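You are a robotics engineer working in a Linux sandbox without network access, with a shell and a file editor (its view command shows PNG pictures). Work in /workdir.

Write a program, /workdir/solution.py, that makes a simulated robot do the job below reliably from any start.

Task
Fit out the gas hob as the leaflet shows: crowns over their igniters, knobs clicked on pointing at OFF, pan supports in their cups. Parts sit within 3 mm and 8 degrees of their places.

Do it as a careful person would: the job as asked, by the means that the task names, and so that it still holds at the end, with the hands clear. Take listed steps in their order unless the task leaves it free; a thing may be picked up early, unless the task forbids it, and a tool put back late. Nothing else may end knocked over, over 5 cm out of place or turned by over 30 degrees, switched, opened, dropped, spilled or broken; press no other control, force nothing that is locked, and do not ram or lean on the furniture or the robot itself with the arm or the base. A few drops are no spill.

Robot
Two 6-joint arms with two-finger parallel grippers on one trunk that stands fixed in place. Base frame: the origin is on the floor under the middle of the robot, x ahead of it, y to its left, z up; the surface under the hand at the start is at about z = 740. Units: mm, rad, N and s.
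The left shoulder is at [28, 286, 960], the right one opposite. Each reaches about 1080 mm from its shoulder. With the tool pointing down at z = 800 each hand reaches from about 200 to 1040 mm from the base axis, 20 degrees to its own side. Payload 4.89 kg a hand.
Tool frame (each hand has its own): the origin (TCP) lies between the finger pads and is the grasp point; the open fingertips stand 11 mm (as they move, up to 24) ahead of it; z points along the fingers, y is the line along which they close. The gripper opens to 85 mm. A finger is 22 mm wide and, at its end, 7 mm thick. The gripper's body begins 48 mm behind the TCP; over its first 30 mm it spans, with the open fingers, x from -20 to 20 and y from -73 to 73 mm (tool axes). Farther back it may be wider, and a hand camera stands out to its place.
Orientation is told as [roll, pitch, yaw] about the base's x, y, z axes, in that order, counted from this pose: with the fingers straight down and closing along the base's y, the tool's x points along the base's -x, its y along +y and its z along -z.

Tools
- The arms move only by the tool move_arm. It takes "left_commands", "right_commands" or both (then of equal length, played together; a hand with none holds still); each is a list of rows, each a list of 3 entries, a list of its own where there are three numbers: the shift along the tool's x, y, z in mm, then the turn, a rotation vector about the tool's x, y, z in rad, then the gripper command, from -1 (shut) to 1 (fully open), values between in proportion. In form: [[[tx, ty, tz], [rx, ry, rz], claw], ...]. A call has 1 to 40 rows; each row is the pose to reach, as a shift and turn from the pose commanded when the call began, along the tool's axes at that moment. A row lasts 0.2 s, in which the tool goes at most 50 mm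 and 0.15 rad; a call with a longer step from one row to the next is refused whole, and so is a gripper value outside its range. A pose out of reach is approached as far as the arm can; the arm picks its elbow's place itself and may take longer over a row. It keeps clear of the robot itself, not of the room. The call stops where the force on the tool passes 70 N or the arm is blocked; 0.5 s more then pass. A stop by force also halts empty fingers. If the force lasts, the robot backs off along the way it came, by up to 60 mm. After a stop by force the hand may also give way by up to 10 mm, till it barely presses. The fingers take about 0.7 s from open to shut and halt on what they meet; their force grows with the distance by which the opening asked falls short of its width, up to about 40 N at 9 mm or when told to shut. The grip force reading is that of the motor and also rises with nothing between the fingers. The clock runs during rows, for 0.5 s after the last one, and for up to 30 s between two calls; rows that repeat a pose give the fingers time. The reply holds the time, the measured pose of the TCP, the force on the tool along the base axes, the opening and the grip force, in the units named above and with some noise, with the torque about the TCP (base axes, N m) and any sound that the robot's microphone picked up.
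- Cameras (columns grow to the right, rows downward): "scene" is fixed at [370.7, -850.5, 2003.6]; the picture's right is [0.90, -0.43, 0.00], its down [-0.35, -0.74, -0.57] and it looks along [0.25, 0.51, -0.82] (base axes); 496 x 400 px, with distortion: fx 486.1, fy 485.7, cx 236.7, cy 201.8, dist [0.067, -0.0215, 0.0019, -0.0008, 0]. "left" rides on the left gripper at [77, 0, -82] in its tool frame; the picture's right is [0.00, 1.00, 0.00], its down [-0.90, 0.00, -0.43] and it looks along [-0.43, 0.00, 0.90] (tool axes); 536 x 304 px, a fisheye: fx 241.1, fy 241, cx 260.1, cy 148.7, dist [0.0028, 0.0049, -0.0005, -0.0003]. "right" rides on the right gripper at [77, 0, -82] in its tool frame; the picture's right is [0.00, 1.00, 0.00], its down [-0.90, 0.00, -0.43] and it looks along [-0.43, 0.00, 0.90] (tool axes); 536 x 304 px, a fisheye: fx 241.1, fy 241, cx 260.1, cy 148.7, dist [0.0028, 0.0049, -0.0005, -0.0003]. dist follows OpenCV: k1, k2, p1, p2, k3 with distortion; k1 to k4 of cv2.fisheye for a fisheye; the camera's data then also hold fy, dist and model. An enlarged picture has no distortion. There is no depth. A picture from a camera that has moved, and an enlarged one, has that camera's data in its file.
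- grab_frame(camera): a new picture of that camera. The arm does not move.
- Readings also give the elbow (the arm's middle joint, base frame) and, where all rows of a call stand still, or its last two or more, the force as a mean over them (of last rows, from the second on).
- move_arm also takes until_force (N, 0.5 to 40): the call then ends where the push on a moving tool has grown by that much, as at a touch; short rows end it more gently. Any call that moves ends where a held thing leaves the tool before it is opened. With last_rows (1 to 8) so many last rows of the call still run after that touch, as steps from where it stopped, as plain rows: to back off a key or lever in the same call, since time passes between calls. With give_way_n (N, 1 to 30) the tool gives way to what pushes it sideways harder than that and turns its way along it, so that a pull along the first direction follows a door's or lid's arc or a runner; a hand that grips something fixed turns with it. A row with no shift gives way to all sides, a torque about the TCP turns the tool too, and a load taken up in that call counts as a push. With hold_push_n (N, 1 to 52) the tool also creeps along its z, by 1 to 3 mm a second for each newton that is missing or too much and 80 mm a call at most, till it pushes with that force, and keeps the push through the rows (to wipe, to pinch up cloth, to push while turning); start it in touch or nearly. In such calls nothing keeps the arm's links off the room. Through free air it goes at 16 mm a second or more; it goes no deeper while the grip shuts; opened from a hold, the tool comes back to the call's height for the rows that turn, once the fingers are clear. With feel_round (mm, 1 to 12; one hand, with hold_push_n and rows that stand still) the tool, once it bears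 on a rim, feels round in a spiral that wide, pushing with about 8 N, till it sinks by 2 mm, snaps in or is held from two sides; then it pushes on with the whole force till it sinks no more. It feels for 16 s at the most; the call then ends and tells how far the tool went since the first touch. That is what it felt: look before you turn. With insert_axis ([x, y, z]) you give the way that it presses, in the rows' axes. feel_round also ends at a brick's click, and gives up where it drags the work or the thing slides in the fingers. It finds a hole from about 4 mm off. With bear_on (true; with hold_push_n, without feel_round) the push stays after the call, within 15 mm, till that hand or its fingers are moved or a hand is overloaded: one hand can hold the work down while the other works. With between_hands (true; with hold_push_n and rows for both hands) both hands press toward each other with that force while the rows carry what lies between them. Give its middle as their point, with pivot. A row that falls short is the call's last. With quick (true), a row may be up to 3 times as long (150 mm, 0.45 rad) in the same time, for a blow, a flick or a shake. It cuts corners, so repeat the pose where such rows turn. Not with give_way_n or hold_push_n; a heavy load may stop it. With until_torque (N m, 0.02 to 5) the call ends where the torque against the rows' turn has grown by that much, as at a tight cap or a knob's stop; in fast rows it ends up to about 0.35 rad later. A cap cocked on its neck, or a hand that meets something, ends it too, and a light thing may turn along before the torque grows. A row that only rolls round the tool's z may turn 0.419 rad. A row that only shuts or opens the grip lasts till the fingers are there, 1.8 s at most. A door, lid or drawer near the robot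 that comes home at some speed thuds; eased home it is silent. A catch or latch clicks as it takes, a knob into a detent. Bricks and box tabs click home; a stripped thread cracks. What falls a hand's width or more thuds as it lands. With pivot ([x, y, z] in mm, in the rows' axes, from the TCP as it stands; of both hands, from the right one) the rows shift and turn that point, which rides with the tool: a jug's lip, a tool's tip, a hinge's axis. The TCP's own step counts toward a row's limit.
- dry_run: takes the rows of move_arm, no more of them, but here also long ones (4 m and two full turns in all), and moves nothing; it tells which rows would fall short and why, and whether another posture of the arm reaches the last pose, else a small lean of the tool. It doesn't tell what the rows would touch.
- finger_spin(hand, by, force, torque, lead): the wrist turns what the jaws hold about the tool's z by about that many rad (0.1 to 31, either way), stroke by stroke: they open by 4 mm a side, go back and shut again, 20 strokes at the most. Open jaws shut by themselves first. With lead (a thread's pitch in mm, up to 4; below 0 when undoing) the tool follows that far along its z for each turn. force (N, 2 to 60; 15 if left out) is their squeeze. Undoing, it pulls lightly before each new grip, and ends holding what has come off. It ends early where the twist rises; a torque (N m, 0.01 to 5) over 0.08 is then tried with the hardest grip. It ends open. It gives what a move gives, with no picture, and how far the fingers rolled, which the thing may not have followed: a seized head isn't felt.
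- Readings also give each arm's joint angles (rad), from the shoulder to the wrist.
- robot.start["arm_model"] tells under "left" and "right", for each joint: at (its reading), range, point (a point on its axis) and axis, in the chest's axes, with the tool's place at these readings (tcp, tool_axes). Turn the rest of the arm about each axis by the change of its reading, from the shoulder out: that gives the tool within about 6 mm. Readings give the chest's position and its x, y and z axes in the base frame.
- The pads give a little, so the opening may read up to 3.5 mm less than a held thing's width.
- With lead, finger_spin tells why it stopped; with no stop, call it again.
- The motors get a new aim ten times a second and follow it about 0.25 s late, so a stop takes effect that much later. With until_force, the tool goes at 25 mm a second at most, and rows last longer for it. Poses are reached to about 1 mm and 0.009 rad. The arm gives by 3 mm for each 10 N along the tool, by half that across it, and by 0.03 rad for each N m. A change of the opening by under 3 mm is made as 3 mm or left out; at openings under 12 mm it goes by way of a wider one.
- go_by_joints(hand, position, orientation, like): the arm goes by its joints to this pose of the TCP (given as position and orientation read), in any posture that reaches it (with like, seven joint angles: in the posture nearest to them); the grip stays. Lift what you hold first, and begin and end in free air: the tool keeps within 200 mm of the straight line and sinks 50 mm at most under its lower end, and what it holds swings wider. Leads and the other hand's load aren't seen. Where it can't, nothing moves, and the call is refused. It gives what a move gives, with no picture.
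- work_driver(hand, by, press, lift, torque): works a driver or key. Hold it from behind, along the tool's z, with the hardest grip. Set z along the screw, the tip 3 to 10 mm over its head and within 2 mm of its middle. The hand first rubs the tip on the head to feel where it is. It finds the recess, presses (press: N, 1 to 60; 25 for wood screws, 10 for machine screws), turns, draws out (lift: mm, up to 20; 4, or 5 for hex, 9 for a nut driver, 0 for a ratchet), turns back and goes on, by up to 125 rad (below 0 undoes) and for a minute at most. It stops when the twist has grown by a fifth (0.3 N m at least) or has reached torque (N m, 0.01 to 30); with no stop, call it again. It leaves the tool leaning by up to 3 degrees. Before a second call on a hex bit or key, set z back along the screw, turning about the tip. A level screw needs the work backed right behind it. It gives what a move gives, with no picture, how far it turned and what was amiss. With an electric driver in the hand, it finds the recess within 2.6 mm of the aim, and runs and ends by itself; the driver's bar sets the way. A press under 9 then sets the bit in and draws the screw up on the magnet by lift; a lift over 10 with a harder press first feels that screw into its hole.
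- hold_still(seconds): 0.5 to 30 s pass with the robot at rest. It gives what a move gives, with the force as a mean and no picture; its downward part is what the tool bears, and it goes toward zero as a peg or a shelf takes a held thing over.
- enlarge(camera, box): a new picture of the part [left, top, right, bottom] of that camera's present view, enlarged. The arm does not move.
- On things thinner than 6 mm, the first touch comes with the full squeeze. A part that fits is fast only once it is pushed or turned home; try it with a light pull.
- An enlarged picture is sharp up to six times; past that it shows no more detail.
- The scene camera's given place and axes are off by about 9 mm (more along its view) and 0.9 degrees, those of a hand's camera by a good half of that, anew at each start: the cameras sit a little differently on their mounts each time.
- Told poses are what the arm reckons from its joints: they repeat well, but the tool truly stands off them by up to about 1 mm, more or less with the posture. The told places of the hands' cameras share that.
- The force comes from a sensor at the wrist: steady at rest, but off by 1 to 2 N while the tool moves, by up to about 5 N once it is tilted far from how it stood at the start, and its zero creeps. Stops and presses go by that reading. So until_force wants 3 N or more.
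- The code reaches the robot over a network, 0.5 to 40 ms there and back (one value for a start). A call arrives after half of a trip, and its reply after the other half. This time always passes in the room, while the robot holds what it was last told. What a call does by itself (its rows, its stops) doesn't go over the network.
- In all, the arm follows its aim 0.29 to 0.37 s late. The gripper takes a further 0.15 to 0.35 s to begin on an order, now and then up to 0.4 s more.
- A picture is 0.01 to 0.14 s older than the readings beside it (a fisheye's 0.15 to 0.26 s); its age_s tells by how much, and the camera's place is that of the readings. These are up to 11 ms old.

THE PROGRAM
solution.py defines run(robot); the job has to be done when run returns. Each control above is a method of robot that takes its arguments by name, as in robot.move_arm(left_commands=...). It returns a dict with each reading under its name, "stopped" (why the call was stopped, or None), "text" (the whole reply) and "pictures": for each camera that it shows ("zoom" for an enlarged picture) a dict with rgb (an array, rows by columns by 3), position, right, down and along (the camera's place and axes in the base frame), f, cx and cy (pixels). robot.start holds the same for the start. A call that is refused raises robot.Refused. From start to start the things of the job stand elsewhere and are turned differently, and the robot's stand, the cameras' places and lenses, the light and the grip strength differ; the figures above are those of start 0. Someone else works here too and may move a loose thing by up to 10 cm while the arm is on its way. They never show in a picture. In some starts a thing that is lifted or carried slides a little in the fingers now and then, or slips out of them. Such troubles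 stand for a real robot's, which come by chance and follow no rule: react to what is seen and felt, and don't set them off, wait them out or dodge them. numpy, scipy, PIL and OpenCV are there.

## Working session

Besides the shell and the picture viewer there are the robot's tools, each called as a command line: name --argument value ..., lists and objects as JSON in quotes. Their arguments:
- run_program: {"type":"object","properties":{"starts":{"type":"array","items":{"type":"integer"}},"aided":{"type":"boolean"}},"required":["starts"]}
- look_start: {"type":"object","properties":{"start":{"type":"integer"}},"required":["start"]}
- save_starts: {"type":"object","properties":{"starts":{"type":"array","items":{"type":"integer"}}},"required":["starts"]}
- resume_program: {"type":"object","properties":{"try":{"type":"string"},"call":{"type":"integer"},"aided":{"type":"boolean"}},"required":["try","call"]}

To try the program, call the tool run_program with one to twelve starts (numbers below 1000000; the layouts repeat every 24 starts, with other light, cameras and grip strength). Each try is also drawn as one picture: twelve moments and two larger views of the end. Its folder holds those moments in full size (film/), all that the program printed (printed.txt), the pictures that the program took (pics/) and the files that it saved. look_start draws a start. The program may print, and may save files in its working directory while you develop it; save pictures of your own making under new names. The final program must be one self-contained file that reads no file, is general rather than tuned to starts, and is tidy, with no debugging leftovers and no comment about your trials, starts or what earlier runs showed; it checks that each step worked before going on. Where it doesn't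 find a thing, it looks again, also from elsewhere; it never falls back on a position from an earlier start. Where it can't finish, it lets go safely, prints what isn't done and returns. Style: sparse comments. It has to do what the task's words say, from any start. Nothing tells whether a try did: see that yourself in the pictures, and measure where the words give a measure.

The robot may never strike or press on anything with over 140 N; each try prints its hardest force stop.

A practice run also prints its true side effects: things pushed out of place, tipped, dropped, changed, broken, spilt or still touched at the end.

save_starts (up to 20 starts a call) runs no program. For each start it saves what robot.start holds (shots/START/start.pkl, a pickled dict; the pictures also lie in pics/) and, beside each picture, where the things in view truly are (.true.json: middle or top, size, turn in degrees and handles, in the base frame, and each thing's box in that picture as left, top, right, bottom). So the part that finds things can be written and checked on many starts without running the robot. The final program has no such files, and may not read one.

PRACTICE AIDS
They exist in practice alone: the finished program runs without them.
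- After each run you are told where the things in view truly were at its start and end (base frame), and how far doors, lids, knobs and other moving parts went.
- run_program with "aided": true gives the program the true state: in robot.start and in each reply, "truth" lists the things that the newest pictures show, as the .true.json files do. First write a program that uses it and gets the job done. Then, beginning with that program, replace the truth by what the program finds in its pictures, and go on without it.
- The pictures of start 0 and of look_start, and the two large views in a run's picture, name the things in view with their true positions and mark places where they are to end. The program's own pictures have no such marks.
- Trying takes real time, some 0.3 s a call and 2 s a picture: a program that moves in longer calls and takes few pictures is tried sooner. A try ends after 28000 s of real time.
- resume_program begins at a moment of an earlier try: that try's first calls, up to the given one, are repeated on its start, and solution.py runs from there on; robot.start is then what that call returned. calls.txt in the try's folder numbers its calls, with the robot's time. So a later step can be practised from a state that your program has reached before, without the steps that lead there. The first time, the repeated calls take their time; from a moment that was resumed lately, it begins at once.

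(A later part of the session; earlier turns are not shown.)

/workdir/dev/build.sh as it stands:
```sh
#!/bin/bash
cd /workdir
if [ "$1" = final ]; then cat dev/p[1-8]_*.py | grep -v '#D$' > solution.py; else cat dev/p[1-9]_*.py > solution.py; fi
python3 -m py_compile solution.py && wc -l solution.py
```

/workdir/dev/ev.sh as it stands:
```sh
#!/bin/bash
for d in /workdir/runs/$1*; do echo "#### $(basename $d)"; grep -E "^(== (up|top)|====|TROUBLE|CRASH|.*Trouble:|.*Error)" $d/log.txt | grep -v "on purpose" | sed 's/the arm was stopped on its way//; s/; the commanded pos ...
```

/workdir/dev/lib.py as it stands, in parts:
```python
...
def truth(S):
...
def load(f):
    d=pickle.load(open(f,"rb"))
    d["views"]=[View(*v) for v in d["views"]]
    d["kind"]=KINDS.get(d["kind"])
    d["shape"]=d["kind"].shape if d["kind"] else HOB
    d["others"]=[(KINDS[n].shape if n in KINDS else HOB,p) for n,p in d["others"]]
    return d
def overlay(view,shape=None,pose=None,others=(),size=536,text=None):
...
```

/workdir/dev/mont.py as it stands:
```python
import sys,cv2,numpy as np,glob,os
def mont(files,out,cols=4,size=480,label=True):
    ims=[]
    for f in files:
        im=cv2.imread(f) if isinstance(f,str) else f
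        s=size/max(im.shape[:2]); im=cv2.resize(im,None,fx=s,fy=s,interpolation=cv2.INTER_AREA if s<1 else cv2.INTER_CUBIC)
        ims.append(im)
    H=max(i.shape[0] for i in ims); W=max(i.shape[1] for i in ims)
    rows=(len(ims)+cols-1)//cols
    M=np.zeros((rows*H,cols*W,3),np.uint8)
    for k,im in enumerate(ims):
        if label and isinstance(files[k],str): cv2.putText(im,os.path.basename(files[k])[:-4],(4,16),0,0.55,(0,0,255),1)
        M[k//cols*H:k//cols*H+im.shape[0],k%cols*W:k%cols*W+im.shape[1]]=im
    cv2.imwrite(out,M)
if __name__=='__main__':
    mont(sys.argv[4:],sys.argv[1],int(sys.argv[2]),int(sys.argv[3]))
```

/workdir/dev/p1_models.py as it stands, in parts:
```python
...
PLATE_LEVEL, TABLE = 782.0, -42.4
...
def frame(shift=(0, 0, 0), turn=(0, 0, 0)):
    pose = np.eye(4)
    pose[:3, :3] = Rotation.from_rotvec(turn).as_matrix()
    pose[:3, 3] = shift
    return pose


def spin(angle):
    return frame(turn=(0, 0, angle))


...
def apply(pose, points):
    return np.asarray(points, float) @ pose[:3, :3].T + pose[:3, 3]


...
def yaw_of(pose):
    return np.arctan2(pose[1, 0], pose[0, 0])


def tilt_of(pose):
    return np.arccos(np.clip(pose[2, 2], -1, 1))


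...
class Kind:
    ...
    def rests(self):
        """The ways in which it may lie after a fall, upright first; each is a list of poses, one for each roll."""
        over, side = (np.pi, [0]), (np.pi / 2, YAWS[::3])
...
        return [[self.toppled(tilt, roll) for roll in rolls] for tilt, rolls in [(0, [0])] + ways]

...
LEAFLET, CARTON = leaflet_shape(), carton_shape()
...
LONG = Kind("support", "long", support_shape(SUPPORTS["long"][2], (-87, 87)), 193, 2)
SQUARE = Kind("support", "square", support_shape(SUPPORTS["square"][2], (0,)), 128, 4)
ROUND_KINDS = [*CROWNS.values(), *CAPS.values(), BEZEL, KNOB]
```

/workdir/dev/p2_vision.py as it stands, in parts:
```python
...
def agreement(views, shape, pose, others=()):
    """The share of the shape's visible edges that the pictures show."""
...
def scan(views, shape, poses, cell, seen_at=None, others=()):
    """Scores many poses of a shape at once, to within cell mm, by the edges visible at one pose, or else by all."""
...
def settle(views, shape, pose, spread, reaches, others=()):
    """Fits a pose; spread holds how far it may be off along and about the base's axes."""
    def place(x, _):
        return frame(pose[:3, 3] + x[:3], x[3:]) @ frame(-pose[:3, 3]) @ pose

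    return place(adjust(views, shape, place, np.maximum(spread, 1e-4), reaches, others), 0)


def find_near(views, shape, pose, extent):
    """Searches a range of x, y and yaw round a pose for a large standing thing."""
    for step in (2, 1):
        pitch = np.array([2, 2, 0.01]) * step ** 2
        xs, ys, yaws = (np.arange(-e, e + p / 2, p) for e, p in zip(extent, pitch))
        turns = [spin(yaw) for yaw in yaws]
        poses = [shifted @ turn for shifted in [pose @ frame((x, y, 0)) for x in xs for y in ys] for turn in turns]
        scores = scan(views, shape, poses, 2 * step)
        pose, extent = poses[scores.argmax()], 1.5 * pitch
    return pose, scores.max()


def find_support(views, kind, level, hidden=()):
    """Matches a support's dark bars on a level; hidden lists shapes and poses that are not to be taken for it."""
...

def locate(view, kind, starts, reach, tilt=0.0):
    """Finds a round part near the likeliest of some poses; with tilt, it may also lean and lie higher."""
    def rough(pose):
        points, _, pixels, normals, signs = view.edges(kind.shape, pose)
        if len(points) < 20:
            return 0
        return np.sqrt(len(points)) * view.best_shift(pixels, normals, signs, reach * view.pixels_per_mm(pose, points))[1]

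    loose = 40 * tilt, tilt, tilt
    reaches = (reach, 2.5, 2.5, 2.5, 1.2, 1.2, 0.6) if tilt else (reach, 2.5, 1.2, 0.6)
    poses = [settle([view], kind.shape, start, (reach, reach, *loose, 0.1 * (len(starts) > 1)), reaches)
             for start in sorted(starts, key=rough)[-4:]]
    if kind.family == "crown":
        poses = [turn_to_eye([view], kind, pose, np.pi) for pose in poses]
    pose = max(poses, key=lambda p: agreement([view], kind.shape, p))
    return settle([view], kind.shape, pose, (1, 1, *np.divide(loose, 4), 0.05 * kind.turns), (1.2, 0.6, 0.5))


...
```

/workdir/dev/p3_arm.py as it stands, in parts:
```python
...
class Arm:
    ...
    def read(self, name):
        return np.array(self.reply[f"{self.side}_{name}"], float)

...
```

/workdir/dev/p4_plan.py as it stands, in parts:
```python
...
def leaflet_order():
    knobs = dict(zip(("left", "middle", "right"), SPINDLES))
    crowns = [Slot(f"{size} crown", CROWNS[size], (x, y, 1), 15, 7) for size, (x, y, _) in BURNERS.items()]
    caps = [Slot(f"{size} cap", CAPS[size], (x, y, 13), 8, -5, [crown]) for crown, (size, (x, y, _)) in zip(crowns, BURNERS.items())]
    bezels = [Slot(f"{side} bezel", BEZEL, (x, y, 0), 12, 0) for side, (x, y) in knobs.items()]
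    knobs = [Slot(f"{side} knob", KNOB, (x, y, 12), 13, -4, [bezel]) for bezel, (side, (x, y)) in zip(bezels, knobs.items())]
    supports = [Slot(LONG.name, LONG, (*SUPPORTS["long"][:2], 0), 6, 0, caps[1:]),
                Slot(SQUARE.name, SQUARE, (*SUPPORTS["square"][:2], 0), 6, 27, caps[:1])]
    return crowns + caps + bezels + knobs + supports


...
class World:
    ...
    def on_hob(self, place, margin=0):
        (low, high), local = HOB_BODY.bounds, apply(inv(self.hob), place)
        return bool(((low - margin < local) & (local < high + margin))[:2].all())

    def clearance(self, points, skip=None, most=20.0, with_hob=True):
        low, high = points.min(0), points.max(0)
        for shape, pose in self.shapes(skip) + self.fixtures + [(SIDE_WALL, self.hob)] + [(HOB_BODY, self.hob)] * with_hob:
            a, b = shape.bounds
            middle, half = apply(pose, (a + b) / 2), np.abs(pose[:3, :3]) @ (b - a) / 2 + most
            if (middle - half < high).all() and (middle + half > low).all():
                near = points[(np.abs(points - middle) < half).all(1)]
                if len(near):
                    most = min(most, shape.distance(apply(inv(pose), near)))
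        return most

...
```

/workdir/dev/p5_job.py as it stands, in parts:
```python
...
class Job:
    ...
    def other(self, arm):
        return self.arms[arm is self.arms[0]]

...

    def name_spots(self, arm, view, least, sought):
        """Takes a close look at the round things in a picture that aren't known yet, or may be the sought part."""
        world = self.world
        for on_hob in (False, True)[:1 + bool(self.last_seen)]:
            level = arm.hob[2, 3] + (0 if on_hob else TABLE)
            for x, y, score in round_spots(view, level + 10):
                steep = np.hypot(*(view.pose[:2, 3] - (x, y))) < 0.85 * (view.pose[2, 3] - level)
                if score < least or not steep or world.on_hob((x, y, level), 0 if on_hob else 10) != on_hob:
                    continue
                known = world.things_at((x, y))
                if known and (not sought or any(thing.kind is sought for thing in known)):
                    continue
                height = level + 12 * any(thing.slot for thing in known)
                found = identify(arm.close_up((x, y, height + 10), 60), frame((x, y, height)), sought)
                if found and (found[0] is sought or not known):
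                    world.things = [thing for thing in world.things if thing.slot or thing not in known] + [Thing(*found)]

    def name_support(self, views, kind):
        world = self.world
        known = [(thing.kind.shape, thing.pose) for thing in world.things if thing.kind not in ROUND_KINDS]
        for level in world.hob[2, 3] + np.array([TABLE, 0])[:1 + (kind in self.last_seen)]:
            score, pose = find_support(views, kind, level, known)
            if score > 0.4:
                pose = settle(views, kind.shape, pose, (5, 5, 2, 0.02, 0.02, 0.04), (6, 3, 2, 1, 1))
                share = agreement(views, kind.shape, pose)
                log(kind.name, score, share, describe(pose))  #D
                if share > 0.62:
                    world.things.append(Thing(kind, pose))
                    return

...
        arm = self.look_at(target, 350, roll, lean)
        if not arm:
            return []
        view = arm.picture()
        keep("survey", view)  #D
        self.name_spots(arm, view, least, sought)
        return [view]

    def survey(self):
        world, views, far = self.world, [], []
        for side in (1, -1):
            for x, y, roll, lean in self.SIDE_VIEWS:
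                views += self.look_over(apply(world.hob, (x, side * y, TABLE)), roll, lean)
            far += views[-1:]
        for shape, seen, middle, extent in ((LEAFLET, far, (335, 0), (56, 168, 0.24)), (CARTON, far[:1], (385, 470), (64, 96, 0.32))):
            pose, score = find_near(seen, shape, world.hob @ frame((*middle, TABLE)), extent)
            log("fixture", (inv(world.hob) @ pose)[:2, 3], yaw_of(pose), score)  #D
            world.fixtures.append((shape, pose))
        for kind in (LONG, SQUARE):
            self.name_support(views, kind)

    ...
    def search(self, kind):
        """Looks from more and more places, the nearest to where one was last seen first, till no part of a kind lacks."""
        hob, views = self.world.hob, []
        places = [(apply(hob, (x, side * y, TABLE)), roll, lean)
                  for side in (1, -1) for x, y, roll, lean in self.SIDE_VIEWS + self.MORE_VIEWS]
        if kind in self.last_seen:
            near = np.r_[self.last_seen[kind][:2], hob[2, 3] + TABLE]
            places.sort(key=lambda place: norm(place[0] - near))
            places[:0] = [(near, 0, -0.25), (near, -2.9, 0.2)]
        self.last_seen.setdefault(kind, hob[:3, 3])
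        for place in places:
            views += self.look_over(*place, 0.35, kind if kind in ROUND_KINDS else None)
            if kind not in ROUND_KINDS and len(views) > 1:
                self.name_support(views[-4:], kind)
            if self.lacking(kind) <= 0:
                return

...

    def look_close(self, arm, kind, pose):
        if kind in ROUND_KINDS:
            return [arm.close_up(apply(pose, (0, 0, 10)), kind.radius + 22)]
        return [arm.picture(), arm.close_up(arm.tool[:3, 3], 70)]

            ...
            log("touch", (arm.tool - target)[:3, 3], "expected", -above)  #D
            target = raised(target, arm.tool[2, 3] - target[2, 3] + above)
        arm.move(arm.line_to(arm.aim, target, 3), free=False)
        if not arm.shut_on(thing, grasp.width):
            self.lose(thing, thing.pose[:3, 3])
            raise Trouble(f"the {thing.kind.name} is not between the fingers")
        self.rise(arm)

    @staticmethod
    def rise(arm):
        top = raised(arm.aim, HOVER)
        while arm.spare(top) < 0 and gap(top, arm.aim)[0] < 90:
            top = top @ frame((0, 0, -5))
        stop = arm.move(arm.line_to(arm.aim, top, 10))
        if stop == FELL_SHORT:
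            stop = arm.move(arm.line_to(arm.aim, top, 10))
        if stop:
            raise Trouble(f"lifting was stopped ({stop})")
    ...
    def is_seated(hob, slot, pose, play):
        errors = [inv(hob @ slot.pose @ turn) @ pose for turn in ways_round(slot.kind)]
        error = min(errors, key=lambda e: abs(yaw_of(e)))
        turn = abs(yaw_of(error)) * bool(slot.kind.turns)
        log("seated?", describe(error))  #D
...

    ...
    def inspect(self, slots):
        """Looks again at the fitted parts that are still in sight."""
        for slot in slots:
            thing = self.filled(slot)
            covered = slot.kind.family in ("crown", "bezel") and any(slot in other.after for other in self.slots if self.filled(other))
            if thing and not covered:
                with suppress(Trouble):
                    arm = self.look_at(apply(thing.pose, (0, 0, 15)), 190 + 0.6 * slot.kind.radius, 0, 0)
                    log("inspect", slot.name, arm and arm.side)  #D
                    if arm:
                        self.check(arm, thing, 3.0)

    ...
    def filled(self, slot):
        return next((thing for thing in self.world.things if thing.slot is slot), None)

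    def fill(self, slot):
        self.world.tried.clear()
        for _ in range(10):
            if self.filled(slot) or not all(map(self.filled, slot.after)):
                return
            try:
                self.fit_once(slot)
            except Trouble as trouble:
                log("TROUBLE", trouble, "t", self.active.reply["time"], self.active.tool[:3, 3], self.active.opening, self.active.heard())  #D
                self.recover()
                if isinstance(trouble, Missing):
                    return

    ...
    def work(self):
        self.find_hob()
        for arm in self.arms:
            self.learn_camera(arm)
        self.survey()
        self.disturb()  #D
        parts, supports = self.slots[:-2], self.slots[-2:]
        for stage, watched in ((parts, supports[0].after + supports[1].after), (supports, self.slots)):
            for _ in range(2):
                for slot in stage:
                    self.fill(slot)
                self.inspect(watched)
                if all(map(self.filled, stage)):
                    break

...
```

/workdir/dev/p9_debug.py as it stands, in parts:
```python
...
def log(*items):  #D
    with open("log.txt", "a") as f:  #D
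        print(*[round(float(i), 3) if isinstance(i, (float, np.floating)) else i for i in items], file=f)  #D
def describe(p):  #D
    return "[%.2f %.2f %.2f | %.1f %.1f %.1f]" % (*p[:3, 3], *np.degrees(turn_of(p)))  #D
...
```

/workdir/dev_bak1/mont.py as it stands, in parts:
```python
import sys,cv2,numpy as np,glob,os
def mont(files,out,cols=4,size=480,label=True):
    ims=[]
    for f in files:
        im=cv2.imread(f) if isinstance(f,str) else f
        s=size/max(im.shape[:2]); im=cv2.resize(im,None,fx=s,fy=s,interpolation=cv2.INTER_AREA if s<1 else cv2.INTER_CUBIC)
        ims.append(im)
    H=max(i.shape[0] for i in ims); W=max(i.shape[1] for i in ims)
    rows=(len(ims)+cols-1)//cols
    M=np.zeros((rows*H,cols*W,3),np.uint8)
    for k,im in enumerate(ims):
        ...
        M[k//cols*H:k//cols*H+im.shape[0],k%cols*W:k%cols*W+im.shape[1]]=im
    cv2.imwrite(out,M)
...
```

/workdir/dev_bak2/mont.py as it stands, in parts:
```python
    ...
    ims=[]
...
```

```bash
cd /workdir; dev/ev.sh 026; for s in 34 38; do echo "## $s"; awk '/==== drop (square|long)/{f=1} f&&!/^   #/{print; n++} n>26{exit}' runs/026_start$s/log.txt | cut -c1-130; done
```

```text
#### 026_start30
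==== drop large crown [ 11.22 -93.97   1.01]
==== drop medium cap [ 11.36 -16.3   -0.82]
==== drop left bezel [ 58.55 -43.59  27.15]
==== drop left knob [29.81 13.48  0.41]
==== drop long support [-16.08 126.81   0.17]
#### 026_start34
==== drop medium crown [   9.07 -141.69   24.68]
== upright medium crown right [807.77 -9.45 802.35 | -51.3 -172.5 0.0] [-0.  0. -0.]
==== drop large cap [ 0.15  0.2  -0.39]
TROUBLE lifting was stopped (stopped in row 4 (right hand): the held thing left the tool) t 499.1 [ 548.9 -542.9  803.3] 33.9 
==== drop left bezel [ 26.93 -14.58  26.09]
==== drop left knob [132.65  51.36  24.4 ]
TROUBLE lifting was stopped (stopped in row 4 (left hand): the held thing left the tool) t 1494.2 [1040.9  303.1  804. ] 0.0 
TROUBLE no knob was found t 2304.6 [ 687.2 -580.5  994.4] 84.7 
TROUBLE no knob was found t 2571.8 [ 686.8 -579.7  994.6] 84.7 
==== drop square support [ -63.29 -123.47   24.74]
TROUBLE no square support was found t 2896.1 [685.3 512.2 994.5] 85.0 
TROUBLE no square support was found t 3172.6 [685.  512.3 994.5] 85.0 
#### 026_start36
==== drop large crown [ -59.5  -311.67   -0.18]
==== drop large cap [ 89.19 -94.97   0.2 ]
TROUBLE the medium cap does not sit right t 452.6 [702.3 523.1 856.6] 68.8 
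==== drop middle bezel [ 402.55 -361.18   24.81]
==== drop left knob [24.3  22.27 -1.14]
==== drop square support [ 0.37 -0.23  0.02]
#### 026_start37
==== drop large crown [ 18.42 -69.57  -0.9 ]
==== drop medium cap [  8.04 -16.48   0.76]
==== drop middle bezel [1.53 0.24 0.21]
==== drop left knob [ 31.89 -36.03  -0.53]
==== drop square support [-0.42  0.23 -0.26]
#### 026_start38
==== drop medium crown [  1.81 -28.37  24.67]
== upright medium crown right [829.73 -16.84 800.67 | -151.8 -96.7 -0.0] [-0.   -0.   -0.02]
==== drop small cap [  7.23 -11.67   0.09]
== upright small cap right [655.20 -10.69 794.67 | -180.0 -0.0 -0.0] [-0.    0.    0.08]
==== drop middle bezel [-0.39 -0.89 -0.13]
==== drop middle knob [ 28.63 -15.78   0.03]
==== drop long support [-5.8  40.09 -0.51]
TROUBLE no long support was found t 2159.1 [ 687.9 -582.4  994.6] 84.8 
TROUBLE no long support was found t 2546.1 [ 688.1 -582.5  994.5] 85.3 
#### 026_start42
==== drop medium crown [  3.5  -29.38  25.12]
TROUBLE the medium crown can't be gripped where it lies t 223.1 [828.9 -14.5 994.3] 85.2 
TROUBLE the medium crown can't be gripped where it lies t 241.2 [ 832.7 -127.9  994.7] 85.2 
TROUBLE the medium crown can't be gripped where it lies t 265.2 [ 832.  -127.4  994.7] 85.2 
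TROUBLE the medium crown can't be gripped where it lies t 286.5 [ 832.6 -127.1  995.4] 85.2 
TROUBLE the medium crown can't be gripped where it lies t 309.5 [ 832.6 -128.1  995.1] 85.2 
TROUBLE the medium crown can't be gripped where it lies t 332.4 [ 832.3 -127.   994.4] 85.2 
TROUBLE the medium crown can't be gripped where it lies t 354.6 [ 832.8 -128.1  994.9] 85.2 
TROUBLE the medium crown can't be gripped where it lies t 378.0 [ 832.2 -127.   995.2] 85.2 
TROUBLE the medium crown can't be gripped where it lies t 401.0 [ 831.8 -127.4  994.6] 85.2 
==== drop right bezel [18.25 -4.67 24.39]
TROUBLE  (stopped in row 5 (left hand): the held thing left the tool) t 681.0 [764.3 432.4 870.1] 0.0 
==== drop right knob [116.84  75.78  -0.25]
== upright knob right [641.59 -67.82 800.59 | -122.3 10.3 122.3] [-0.5   0.22  0.38]
== upright knob left [428.24 -27.80 758.04 | -38.5 93.4 80.0] [-0.31 -0.45 -0.93]
TROUBLE the knob is not where it should be t 920.3 [428.3 -29.2 817. ] 46.8 
== upright medium crown right [808.56 -132.75 802.59 | 17.4 179.2 -0.0] [-0.13 -0.07 -0.5 ]
==== drop medium cap [ 113.55 -387.06   -0.01]
== upright medium cap right [988.17 -413.33 754.19 | -180.0 -0.0 0.0] [ 0.15 -0.01  0.04]
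==== drop square support [-0.68  0.3  -0.06]
## 34
==== drop square support [ -63.29 -123.47   24.74]
TROUBLE dropped on purpose t 2678.8 [ 768.2 -266.2  904.6] 0.0 
spot [ 778.19 -231.64] large crown 0.102 [786.72 -227.75 782.35 | 0.0 -0.0 -148.3]
spot [ 704.69 -240.64] bezel 0.218 [706.43 -228.81 782.35 | 0.0 -0.0 -180.0]
spot [ 703.19 -203.14] small crown 0.188 [708.18 -199.70 782.35 | 0.0 0.0 91.3]
spot [ 657.86 -316.58] large crown 0.095 [665.55 -327.10 739.95 | -0.0 -0.0 144.7]
spot [ 778.62 -230.32] small crown 0.116 [785.02 -240.26 782.35 | 0.0 -0.0 114.8]
spot [ 666.12 -230.32] large crown 0.179 [665.72 -228.46 782.35 | 0.0 -0.0 176.1]
spot [ 705.12 -239.32] bezel 0.202 [706.47 -228.83 782.35 | 0.0 -0.0 -180.0]
spot [ 702.12 -200.32] small crown 0.182 [706.58 -198.97 782.35 | 0.0 0.0 92.5]
square support 0.752 0.349 [712.19 -267.22 744.49 | 1.6 -0.5 81.3]
square support 0.548 0.37 [714.11 -275.27 776.45 | -0.5 0.6 78.0]
spot [ 650.46 -312.35] large crown 0.136 [656.40 -309.78 739.95 | 0.0 0.0 33.5]
square support 0.716 0.396 [714.08 -267.97 748.62 | 2.5 -3.8 79.8]
square support 0.528 0.256 [716.69 -274.52 773.76 | 3.6 -1.7 79.7]
spot [ 646.55 -306.26] large crown 0.08 [643.94 -301.89 739.95 | 0.0 -0.0 105.6]
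spot [ 681.05 -313.76] large crown 0.115 [684.50 -315.42 739.95 | -0.0 -0.0 141.3]
spot [ 423.05 -294.26] medium cap 0.302 [422.20 -287.95 739.95 | -0.0 0.0 180.0]
square support 0.644 0.373 [714.55 -268.27 748.40 | 2.0 -4.2 80.0]
square support 0.528 0.277 [717.12 -275.15 776.06 | 3.1 -1.1 80.0]
spot [ 784.28 -290.02] knob 0.147 [791.16 -299.33 739.95 | 0.0 0.0 168.0]
spot [ 764.78 -348.52] large crown 0.113 [766.75 -340.00 739.95 | -0.0 0.0 116.5]
spot [1054.28 -201.52] knob 0.219 [1067.14 -210.20 739.95 | -0.0 0.0 86.2]
spot [1042.28 -152.02] medium crown 0.224 [1046.49 -151.01 739.95 | 0.0 0.0 169.5]
spot [1003.28 -116.02] knob 0.213 [992.07 -128.50 739.95 | 0.0 -0.0 -92.9]
spot [ 788.04 -235.26] large crown 0.113 [785.13 -235.82 782.35 | 0.0 0.0 -126.0]
spot [ 749.04 -230.76] large crown 0.147 [745.55 -235.67 782.35 | 0.0 -0.0 -16.1]
## 38
==== drop long support [-5.8  40.09 -0.51]
TROUBLE dropped on purpose t 1881.5 [740.4 111.6 875.3] 0.0 
spot [731.41 159.3 ] large crown 0.124 [733.32 165.50 780.67 | -0.0 0.0 134.4]
spot [792.91 157.8 ] medium cap 0.159 [786.19 152.21 780.67 | -0.0 -0.0 180.0]
spot [924.91 144.3 ] knob 0.257 [929.25 145.49 780.67 | -0.0 0.0 -89.1]
spot [729.91  58.8 ] medium crown 0.098 [724.41 55.70 780.67 | 0.0 0.0 152.7]
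spot [939.91  -8.7 ] bezel 0.275 [928.57 -12.39 780.67 | 0.0 -0.0 -180.0]
spot [590.74 211.09] knob 0.346 [599.86 214.36 738.27 | -0.0 -0.0 -0.9]
spot [886.24 212.59] knob 0.324 [885.47 210.01 738.27 | 0.0 -0.0 -2.7]
spot [789.5  156.35] large cap 0.151 [790.98 157.09 780.67 | 0.0 -0.0 -180.0]
spot [729.5  160.85] medium crown 0.141 [739.46 158.80 780.67 | -0.0 0.0 143.9]
spot [618.5  162.35] small cap 0.29 [611.34 152.88 780.67 | -0.0 -0.0 180.0]
spot [621.5   99.35] small crown 0.137 [611.95 109.49 780.67 | -0.0 -0.0 -39.4]
spot [726.5   60.35] small cap 0.13 [735.55 49.43 780.67 | 0.0 0.0 180.0]
long support 0.497 0.31 [759.19 112.15 740.18 | -0.5 1.4 176.1]
long support 0.594 0.431 [760.25 122.43 779.07 | -4.4 8.0 176.5]
spot [790.29 159.3 ] large cap 0.129 [791.64 159.76 780.67 | -0.0 -0.0 -180.0]
spot [731.79 159.3 ] large cap 0.136 [730.75 161.70 780.67 | 0.0 0.0 -180.0]
spot [925.29 145.8 ] bezel 0.285 [928.81 156.44 780.67 | -0.0 -0.0 -180.0]
spot [724.29  57.3 ] knob 0.124 [731.49 44.99 780.67 | 0.0 0.0 -6.5]
spot [940.29  -5.7 ] bezel 0.266 [928.92 -12.67 780.67 | -0.0 0.0 -180.0]
long support 0.525 0.292 [759.15 112.57 741.46 | -1.2 3.1 176.3]
long support 0.616 0.506 [760.08 121.52 777.82 | -4.4 10.0 176.3]
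spot [614.97 158.5 ] knob 0.152 [607.06 152.00 780.67 | -0.0 -0.0 -151.5]
spot [796.47  56.5 ] small crown 0.245 [797.57 52.65 780.67 | 0.0 -0.0 -139.1]
long support 0.541 0.324 [760.62 129.19 745.53 | 0.5 -2.6 -1.9]
long support 0.631 0.543 [760.27 121.15 777.59 | -4.8 11.3 176.3]
```

```bash
cd /workdir; cat > dev/t5.py <<'E'
exec(open("/workdir/dev/lib.py").read())
def after(run, tag):
    L=open(f"/workdir/runs/{run}/log.txt").read().split("\n")
    i=next(k for k,l in enumerate(L) if l.startswith(tag))
    ns=[int(l.split()[0][1:]) for l in L[i:] if l.strip().endswith("survey")][:5]
    return [load(f"/workdir/runs/{run}/k{n:03d}_survey.pkl")["views"][0] for n in ns]
ims=[]
for run,tag,kind,hz in (("026_start34","==== drop square",SQUARE,782.35),("026_start38","==== drop long",LONG,780.7)):
    V=after(run,tag)
    for n in (2,3,4):
      views=V[:n]
      for level in (hz+TABLE/2,):
        t=time.time()
        score,pose=find_support(views,kind,level)
        t1=time.time()-t
        starts=[pose @ frame((0,0,39+z),(a,b,0)) @ frame((0,0,-39)) for a in np.arange(-3,4)*0.1 for b in np.arange(-3,4)*0.1 for z in (-20,-10,0,10,20,30,40)]
        shifts=[frame((x,y,0)) for x in (-6,0,6) for y in (-6,0,6)]
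        poses=[s@p@spin(w) for p in starts for s in shifts for w in (-0.04,0,0.04)]
        sc=scan(views,kind.shape,poses,5,pose)
        t2=time.time()-t
        res=[]
        for k in np.argsort(-sc)[:12:3]:
            p=settle(views,kind.shape,poses[k],(5,5,8,0.08,0.08,0.04),(6,3,3,2,2,1,1))
            res.append((agreement(views,kind.shape,p),p))
        sh,p=max(res,key=lambda r:r[0])
        print(run,n,round(score,2),[round(r[0],2) for r in res],describe(p),np.round([t1,t2,time.time()-t],1))
    ims+=[overlay(v,kind.shape,p,(),536) for v in views[:2]]
mont(ims,"/workdir/v/a.png",2,536)
E
python3 dev/t5.py; grep -B6 "TROUBLE the medium crown can't be gripped where it lies t 223" runs/026_start42/log.txt | cut -c1-140
```

```text
026_start34 2 0.73 [0.91, 0.69, 0.91, 0.91] [716.50 -265.88 760.40 | 9.8 -11.8 77.9] [0.2 1.5 1.9]
026_start34 3 0.72 [0.86, 0.87, 0.86, 0.86] [716.74 -265.39 760.82 | 10.0 -11.7 78.0] [0.2 1.8 2.4]
026_start34 4 0.65 [0.87, 0.87, 0.88, 0.87] [716.88 -265.73 760.87 | 10.0 -11.9 77.9] [0.2 2.4 3.2]
026_start38 2 0.59 [0.79, 0.8, 0.8, 0.8] [761.59 118.83 777.44 | -8.2 17.9 175.9] [0.3 2.1 2.7]
026_start38 3 0.62 [0.8, 0.8, 0.62, 0.8] [761.35 118.52 777.41 | -8.3 18.0 175.8] [0.3 2.4 3.2]
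026_start38 4 0.63 [0.81, 0.81, 0.81, 0.81] [761.24 118.64 777.71 | -8.2 17.9 175.8] [0.4 3.4 4.4]
   fit medium crown 0.0 1.571 0.154
   fit medium crown 0.2 0.197 0.115
   fit medium crown 0.2 2.698 -0.747
   fit medium crown 0.2 1.614 -0.988
   #031 spot
spot [852.8  23.3] small cap 0.409 [851.90 23.63 782.59 | -0.0 -0.0 -180.0]
TROUBLE the medium crown can't be gripped where it lies t 223.1 [828.9 -14.5 994.3] 85.2 
```

View /workdir/v/a.png

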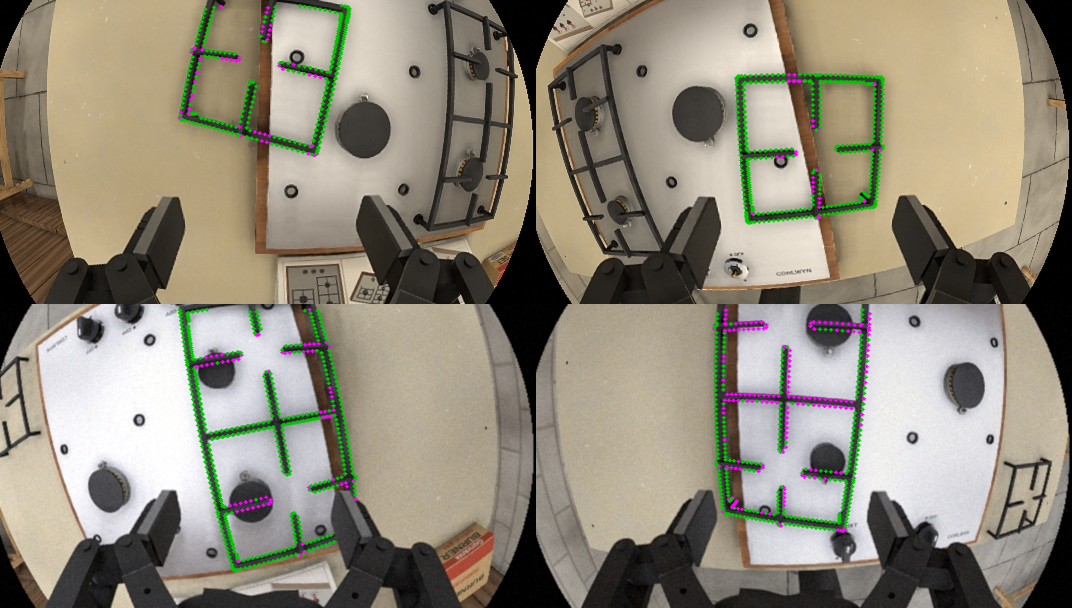

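```bash
cd /workdir; python3 - <<'E'
def sub(f,a,b):
    s=open(f).read(); assert s.count(a)==1,(f,a,s.count(a)); open(f,"w").write(s.replace(a,b))
V="dev/p2_vision.py"; M="dev/p1_models.py"; J="dev/p5_job.py"; P="dev/p4_plan.py"
sub(V,'''def locate(view''','''def settle_aslant(views, shape, pose):
    """Fits a support that may lie aslant, as across the hob's edge."""
    top, tilts = frame((0, 0, 39)), np.arange(-3, 4) * 0.1
    turns = [pose @ top @ frame(turn=turn) @ inv(top) for turn in product(tilts, tilts, (-0.04, 0, 0.04))]
    shifts = [frame(shift) for shift in product((-6, 0, 6), (-6, 0, 6), range(-20, 41, 10))]
    poses = [shift @ turn for shift in shifts for turn in turns]
    starts = np.argsort(-scan(views, shape, poses, 5, pose))[:12:3]
    fits = [settle(views, shape, poses[k], (5, 5, 8, 0.08, 0.08, 0.04), (6, 3, 3, 2, 2, 1, 1)) for k in starts]
    return max(fits, key=lambda fit: agreement(views, shape, fit))


def locate(view''')
sub(J,'''        for level in world.hob[2, 3] + np.array([TABLE, 0])[:1 + (kind in self.last_seen)]:
            score, pose = find_support(views, kind, level, known)
            if score > 0.4:
                pose = settle(views, kind.shape, pose, (5, 5, 2, 0.02, 0.02, 0.04), (6, 3, 2, 1, 1))
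''','''        for level in (TABLE, 0, TABLE / 2) if kind in self.last_seen else (TABLE,):
            score, pose = find_support(views, kind, world.hob[2, 3] + level, known)
            if score > 0.4:
                if level in (TABLE, 0):
                    pose = settle(views, kind.shape, pose, (5, 5, 2, 0.02, 0.02, 0.04), (6, 3, 2, 1, 1))
                else:
                    pose = settle_aslant(views, kind.shape, pose)
''')
sub(J,"def name_spots(self, arm, view, least, sought):","def name_spots(self, arm, view, sought):")
sub(J,'''                if score < least or not steep or world.on_hob((x, y, level), 0 if on_hob else 10) != on_hob:
                    continue
''','''                fits = world.on_hob((x, y, level)) if on_hob else world.on_table((x, y, level))
                if score < (0.35 if sought else 0.44) or not steep or not fits:
                    continue
''')
sub(J,"def look_over(self, target, roll, lean, least=0.44, sought=None):","def look_over(self, target, roll, lean, sought=None):")
sub(J,"self.name_spots(arm, view, least, sought)","self.name_spots(arm, view, sought)")
sub(J,"self.look_over(*place, 0.35, kind","self.look_over(*place, kind")
sub(P,'''    def clearance(self''','''    def on_table(self, place):
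        x, y, _ = apply(inv(self.hob), place)
        return x > -280 and abs(y) < 670 and not self.on_hob(place, 10)

    def clearance(self''')
E
python3 - <<'E'
exec(open("/workdir/dev/lib.py").read())
print([ (S,min(round(t["centre"][0]) for t in truth(S)), max(abs(round(t["centre"][1])) for t in truth(S))) for S in range(24) if truth(S)])
E
grep -E "^spot.*medium crown [01]\.[0789]|^spot.*medium crown 1" runs/026_start42/log.txt | cut -c1-140 | head -14; grep -n "^== .*crown" runs/026_start42/log.txt | cut -c1-150
```

```text
[(0, 570, 536), (1, 562, 534), (2, 574, 566), (3, 561, 526), (4, 556, 605), (5, 582, 579), (6, 567, 553), (7, 546, 617), (8, 560, 542), (9, 556, 545), (10, 549, 568), (11, 572, 609), (12, 411, 949), (13, 558, 549), (14, 563, 605), (15, 561, 606), (16, 547, 564), (17, 564, 606), (18, 557, 645), (19, 576, 564), (20, 569, 603), (21, 562, 539), (22, 572, 502), (23, 547, 585)]
spot [ 754.52 -464.01] medium crown 1.016 [756.95 -465.35 740.19 | 0.0 0.0 -17.3]
spot [ 809.3 -137.2] medium crown 0.921 [808.57 -132.66 807.65 | -14.4 -176.8 25.1]
spot [ 808.14 -134.43] medium crown 1.006 [808.24 -132.32 808.07 | -14.6 -176.3 24.5]
spot [ 810.81 -128.16] medium crown 1.05 [808.39 -132.42 808.01 | -14.6 -176.3 24.4]
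spot [ 807.7  -135.49] medium crown 0.99 [808.57 -132.62 808.32 | -14.6 -176.3 24.5]
spot [ 807.88 -134.88] medium crown 0.988 [808.29 -132.61 808.33 | -14.6 -176.3 24.5]
spot [ 808.57 -134.6 ] medium crown 1.015 [808.39 -132.65 807.92 | -14.6 -176.4 24.4]
spot [ 808.3  -131.88] medium crown 0.986 [808.37 -132.41 808.16 | -14.6 -176.4 24.4]
spot [ 808.92 -135.36] medium crown 1.01 [808.38 -132.60 808.23 | -14.6 -176.3 24.5]
spot [ 807.46 -134.61] medium crown 1.014 [808.27 -132.54 807.90 | -14.6 -176.3 24.5]
spot [ 808.32 -135.46] medium crown 0.785 [808.56 -132.75 802.59 | 17.4 179.2 -0.0]
spot [ 639.84 -146.12] medium crown 0.976 [640.10 -146.01 782.59 | 0.0 -0.0 90.5]
spot [ 832.41 -136.56] medium crown 0.078 [825.49 -137.16 782.59 | 0.0 0.0 -59.0]
41:== large crown right True [ 639.96 -643.44] [-0.   -0.   -0.72] [0.   0.   0.12] t 154.7
53:== medium crown right True [ 756.95 -465.35] [ 0.15 -0.01  0.05] [ 0.14 -0.05  0.37] t 192.8
473:== small crown right True [ 754.54 -379.65] [-0.   0.   0.8] [0.   0.   0.44] t 421.4
838:== upright medium crown right [808.56 -132.75 802.59 | 17.4 179.2 -0.0] [-0.13 -0.07 -0.5 ]
885:== medium crown left True [ 640.1  -146.01] [-0.   -0.    2.19] [0.   0.   0.31] t 1128.6
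```

```bash
cd /workdir; python3 - <<'E'
def sub(f,a,b):
    s=open(f).read(); assert s.count(a)==1,(f,a,s.count(a)); open(f,"w").write(s.replace(a,b))
V="dev/p2_vision.py"; M="dev/p1_models.py"; J="dev/p5_job.py"; P="dev/p4_plan.py"
sub(V,"    return pose, scores.max()\n","    return pose\n")
sub(J,'''            pose, score = find_near(seen, shape, world.hob @ frame((*middle, TABLE)), extent)
            log("fixture", (inv(world.hob) @ pose)[:2, 3], yaw_of(pose), score)  #D
            world.fixtures.append((shape, pose))
''','''            world.fixtures.append((shape, find_near(seen, shape, world.hob @ frame((*middle, TABLE)), extent)))
''')
sub(J,'''            covered = slot.kind.family in ("crown", "bezel") and any(slot in other.after for other in self.slots if self.filled(other))
            if thing and not covered:''','''            if thing and not (slot.kind.family in ("crown", "bezel") and self.covered(slot)):''')
sub(J,'''    def fill(self, slot):''','''    def covered(self, slot):
        return any(slot in other.after for other in self.slots if self.filled(other))

    def fill(self, slot):''')
sub(J,"if self.filled(slot) or not all(map(self.filled, slot.after)):","if self.filled(slot) or self.covered(slot) or not all(map(self.filled, slot.after)):")
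sub(J,'''        parts, supports = self.slots[:-2], self.slots[-2:]
        for stage, watched in ((parts, supports[0].after + supports[1].after), (supports, self.slots)):
''','''        before_supports = [slot for slot in self.slots if slot.kind in ROUND_KINDS]
        caps = [slot for slot in self.slots if slot.kind.family == "cap"]
        for stage, watched in ((before_supports, caps), (self.slots, self.slots)):
''')
E
dev/build.sh final; python3 -m pyflakes solution.py 2>&1 | head; python3 - <<'E'
import ast,re,collections
src=open("/workdir/solution.py").read(); tree=ast.parse(src)
for fn in ast.walk(tree):
    if isinstance(fn,ast.FunctionDef):
        st={n.id for n in ast.walk(fn) if isinstance(n,ast.Name) and isinstance(n.ctx,ast.Store)}|{a.arg for a in fn.args.args}
        ld={n.id for n in ast.walk(fn) if isinstance(n,ast.Name) and isinstance(n.ctx,ast.Load)}
        un=st-ld-{"_"}
        if un: print("unused in",fn.name,un)
words=collections.Counter(re.findall(r"[A-Za-z_]\w*",src))
print("once:",[n.name for n in ast.walk(tree) if isinstance(n,(ast.FunctionDef,ast.ClassDef)) and words[n.name]<2],
 [n.id for n in ast.walk(tree) if isinstance(n,ast.Name) and isinstance(n.ctx,ast.Store) and words[n.id]<2],
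 [n.attr for n in ast.walk(tree) if isinstance(n,ast.Attribute) and isinstance(n.ctx,ast.Store) and words[n.attr]<2])
print("log/keep:",len(re.findall(r"\b(log|keep|describe)\(",src)), "long lines:",[(i+1,len(l)) for i,l in enumerate(src.split("\n")) if len(l)>130])
E
grep -n "#" solution.py | grep -v "# ---"
```

```text
1682 solution.py
python3.13: No module named pyflakes
unused in look_close {'self'}
once: [] [] []
log/keep: 0 long lines: [(334, 142), (1011, 133), (1343, 134), (1561, 135)]
```

```bash
cd /workdir; python3 - <<'E'
def sub(f,a,b):
    s=open(f).read(); assert s.count(a)==1,(f,a,s.count(a)); open(f,"w").write(s.replace(a,b))
V="dev/p2_vision.py"; M="dev/p1_models.py"; J="dev/p5_job.py"; P="dev/p4_plan.py"
sub(J,"    def look_close(self, arm, kind, pose):","    @staticmethod\n    def look_close(arm, kind, pose):")
sub(M,'''        ways = {"crown": [over, side], "cap": [over], "knob": [over, side, (2.05, np.pi / 2 + np.array([-0.3, 0, 0.3]))]}.get(self.family, [])
''','''        on_fin = 2.05, np.pi / 2 + np.array([-0.3, 0, 0.3])
        ways = {"crown": [over, side], "cap": [over], "knob": [over, side, on_fin]}.get(self.family, [])
''')
sub(P,'''(x, y, 13), 8, -5, [crown]) for crown, (size''','''(x, y, 13), 8, -5, [crown])
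            for crown, (size''')
sub(J,'''        for shape, seen, middle, extent in ((LEAFLET, far, (335, 0), (56, 168, 0.24)), (CARTON, far[:1], (385, 470), (64, 96, 0.32))):''','''        for shape, seen, middle, extent in ((LEAFLET, far, (335, 0), (56, 168, 0.24)),
                                            (CARTON, far[:1], (385, 470), (64, 96, 0.32))):''')
sub(J,'''        return max(norm(error[:2, 3]), abs(error[2, 3])) < play and max(tilt_of(error), turn) < min(0.09, 3 / slot.kind.radius + 0.005)''','''        straight = max(tilt_of(error), turn) < min(0.09, 3 / slot.kind.radius + 0.005)
        return straight and max(norm(error[:2, 3]), abs(error[2, 3])) < play''')
E
dev/build.sh final; cp -r dev dev_bak3; cp solution.py final_v1.py; sed -n '/^class Job/,$p' solution.py | head -150
```

```text
1687 solution.py
class Job:
    SIDE_VIEWS = ((-140, 450, 0, -0.25), (80, 450, 0, -0.25), (220, 370, 0, -0.1), (320, 450, -2.9, 0.25))
    MORE_VIEWS = ((-200, 350, 1.2, 0), (-30, 330, -1.2, 0), (-30, 560, 1.2, 0), (180, 540, -2.9, 0.1), (130, 330, -2.9, 0.2),
                  (370, 350, -2.9, 0.4), (-120, 110, 0, -0.25), (110, 110, 0, -0.25))

    def __init__(self, robot):
        self.arms = [Arm(robot, side) for side in ("right", "left")]
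        self.slots = leaflet_order()
        self.world = self.active = None
        self.last_seen = {}

    # ------------------------------------------------------------ moving

    def other(self, arm):
        return self.arms[arm is self.arms[0]]

    def go(self, arm, pose, opening=None):
        path = self.world.route(arm, pose, max(arm.opening, opening or 0))
        stop = arm.move(path, opening)
        if stop:
            raise Trouble(f"the arm was stopped on its way ({stop})")

    def park(self, arm):
        self.go(arm, arm.pose_of([-0.65, 0, 0, 0, 400, 90]), 85)

    def travel(self, arm, pose, opening=None):
        if self.active is not arm:
            self.active = self.other(arm)
            self.park(self.active)
            self.active = arm
        self.go(arm, pose, opening)

    def look_at(self, target, distance, roll, lean, arms=None):
        """Brings the best placed arm's camera over a target and gives that arm, if any can do it."""
        options = []
        for arm in arms or self.arms:
            pose = arm.viewpoint(target, distance, roll, lean)
            if pose is not None and self.world.clearance(self.world.hand_points(arm, pose, 85)) > 15:
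                heading, leaning = arm.posture(pose)[:2]
                options.append((leaning + 0.1 * abs(heading) + 0.1 * (arm is not self.active), arm, pose))
        if not options:
            return None
        _, arm, pose = min(options, key=lambda option: option[0])
        self.travel(arm, pose, 85)
        return arm

    # ------------------------------------------------------------ finding

    def find_hob(self):
        for heading in (None, 0.5, 0.1, -0.3):
            sightings = []
            for arm in self.arms:
                if heading is not None:
                    arm.move(arm.swing_to(arm.aim, arm.pose_of([heading * 0.7, -0.2, 0, 0, 480, 150])))
                view = arm.picture()
                sightings += [spot_hob(view, PLATE_LEVEL + rise) for rise in ((0,) if heading is None else (0, -40, 40))]
            pose, marks = max(sightings, key=lambda sighting: sighting[1])
            if marks >= 6:
                self.world = World(pose)
                return
        raise Trouble("the hob was not found")

    def learn_camera(self, arm):
        for aside in (0, 25, -25):
            views = []
            for x, y, distance, roll, lean in ((-130, 0, 330, 0, -0.25), (-150, 0, 210, 0, 0.35), (-140, 0, 230, -1.4, 0),
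                                               (-150, 0, 210, -2.9, 0.5), (-150, 0, 210, -2.9, -0.1), (-140, 0, 230, 1.4, 0.1),
                                               (80, -30 * arm.mirror[1, 1], 330, 0, -0.1)):
                if self.look_at(apply(self.world.hob, (x, y + aside, 0)), distance, roll, lean, [arm]):
                    views += [arm.enlarge((110, 10, 280, 180)), arm.enlarge((240, 10, 410, 180))]
            hob, shares = calibrate(views, self.world.hob) if views else (None, [])
            if sum(share > 0.7 for share in shares) >= 8:
                self.world.hob = arm.hob = hob
                return
            arm.lens[:] = 0
        raise Trouble(f"the {arm.side} camera could not be matched to the hob")

    def name_spots(self, arm, view, sought):
        """Takes a close look at the round things in a picture that aren't known yet, or may be the sought part."""
        world = self.world
        for on_hob in (False, True)[:1 + bool(self.last_seen)]:
            level = arm.hob[2, 3] + (0 if on_hob else TABLE)
            for x, y, score in round_spots(view, level + 10):
                steep = np.hypot(*(view.pose[:2, 3] - (x, y))) < 0.85 * (view.pose[2, 3] - level)
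                fits = world.on_hob((x, y, level)) if on_hob else world.on_table((x, y, level))
                if score < (0.35 if sought else 0.44) or not steep or not fits:
                    continue
                known = world.things_at((x, y))
                if known and (not sought or any(thing.kind is sought for thing in known)):
                    continue
                height = level + 12 * any(thing.slot for thing in known)
                found = identify(arm.close_up((x, y, height + 10), 60), frame((x, y, height)), sought)
                if found and (found[0] is sought or not known):
                    world.things = [thing for thing in world.things if thing.slot or thing not in known] + [Thing(*found)]

    def name_support(self, views, kind):
        world = self.world
        known = [(thing.kind.shape, thing.pose) for thing in world.things if thing.kind not in ROUND_KINDS]
        for level in (TABLE, 0, TABLE / 2) if kind in self.last_seen else (TABLE,):
            score, pose = find_support(views, kind, world.hob[2, 3] + level, known)
            if score > 0.4:
                if level in (TABLE, 0):
                    pose = settle(views, kind.shape, pose, (5, 5, 2, 0.02, 0.02, 0.04), (6, 3, 2, 1, 1))
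                else:
                    pose = settle_aslant(views, kind.shape, pose)
                share = agreement(views, kind.shape, pose)
                if share > 0.62:
                    world.things.append(Thing(kind, pose))
                    return

    def look_over(self, target, roll, lean, sought=None):
        arm = self.look_at(target, 350, roll, lean)
        if not arm:
            return []
        view = arm.picture()
        self.name_spots(arm, view, sought)
        return [view]

    def survey(self):
        world, views, far = self.world, [], []
        for side in (1, -1):
            for x, y, roll, lean in self.SIDE_VIEWS:
                views += self.look_over(apply(world.hob, (x, side * y, TABLE)), roll, lean)
            far += views[-1:]
        for shape, seen, middle, extent in ((LEAFLET, far, (335, 0), (56, 168, 0.24)),
                                            (CARTON, far[:1], (385, 470), (64, 96, 0.32))):
            world.fixtures.append((shape, find_near(seen, shape, world.hob @ frame((*middle, TABLE)), extent)))
        for kind in (LONG, SQUARE):
            self.name_support(views, kind)

    def loose(self, kind):
        return [thing for thing in self.world.things if thing.kind is kind and not thing.slot]

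    def lacking(self, kind):
        return sum(slot.kind is kind for slot in self.slots) - sum(thing.kind is kind for thing in self.world.things)

    def search(self, kind):
        """Looks from more and more places, the nearest to where one was last seen first, till no part of a kind lacks."""
        hob, views = self.world.hob, []
        places = [(apply(hob, (x, side * y, TABLE)), roll, lean)
                  for side in (1, -1) for x, y, roll, lean in self.SIDE_VIEWS + self.MORE_VIEWS]
        if kind in self.last_seen:
            near = np.r_[self.last_seen[kind][:2], hob[2, 3] + TABLE]
            places.sort(key=lambda place: norm(place[0] - near))
            places[:0] = [(near, 0, -0.25), (near, -2.9, 0.2)]
        self.last_seen.setdefault(kind, hob[:3, 3])
        for place in places:
            views += self.look_over(*place, kind if kind in ROUND_KINDS else None)
            if kind not in ROUND_KINDS and len(views) > 1:
                self.name_support(views[-4:], kind)
```

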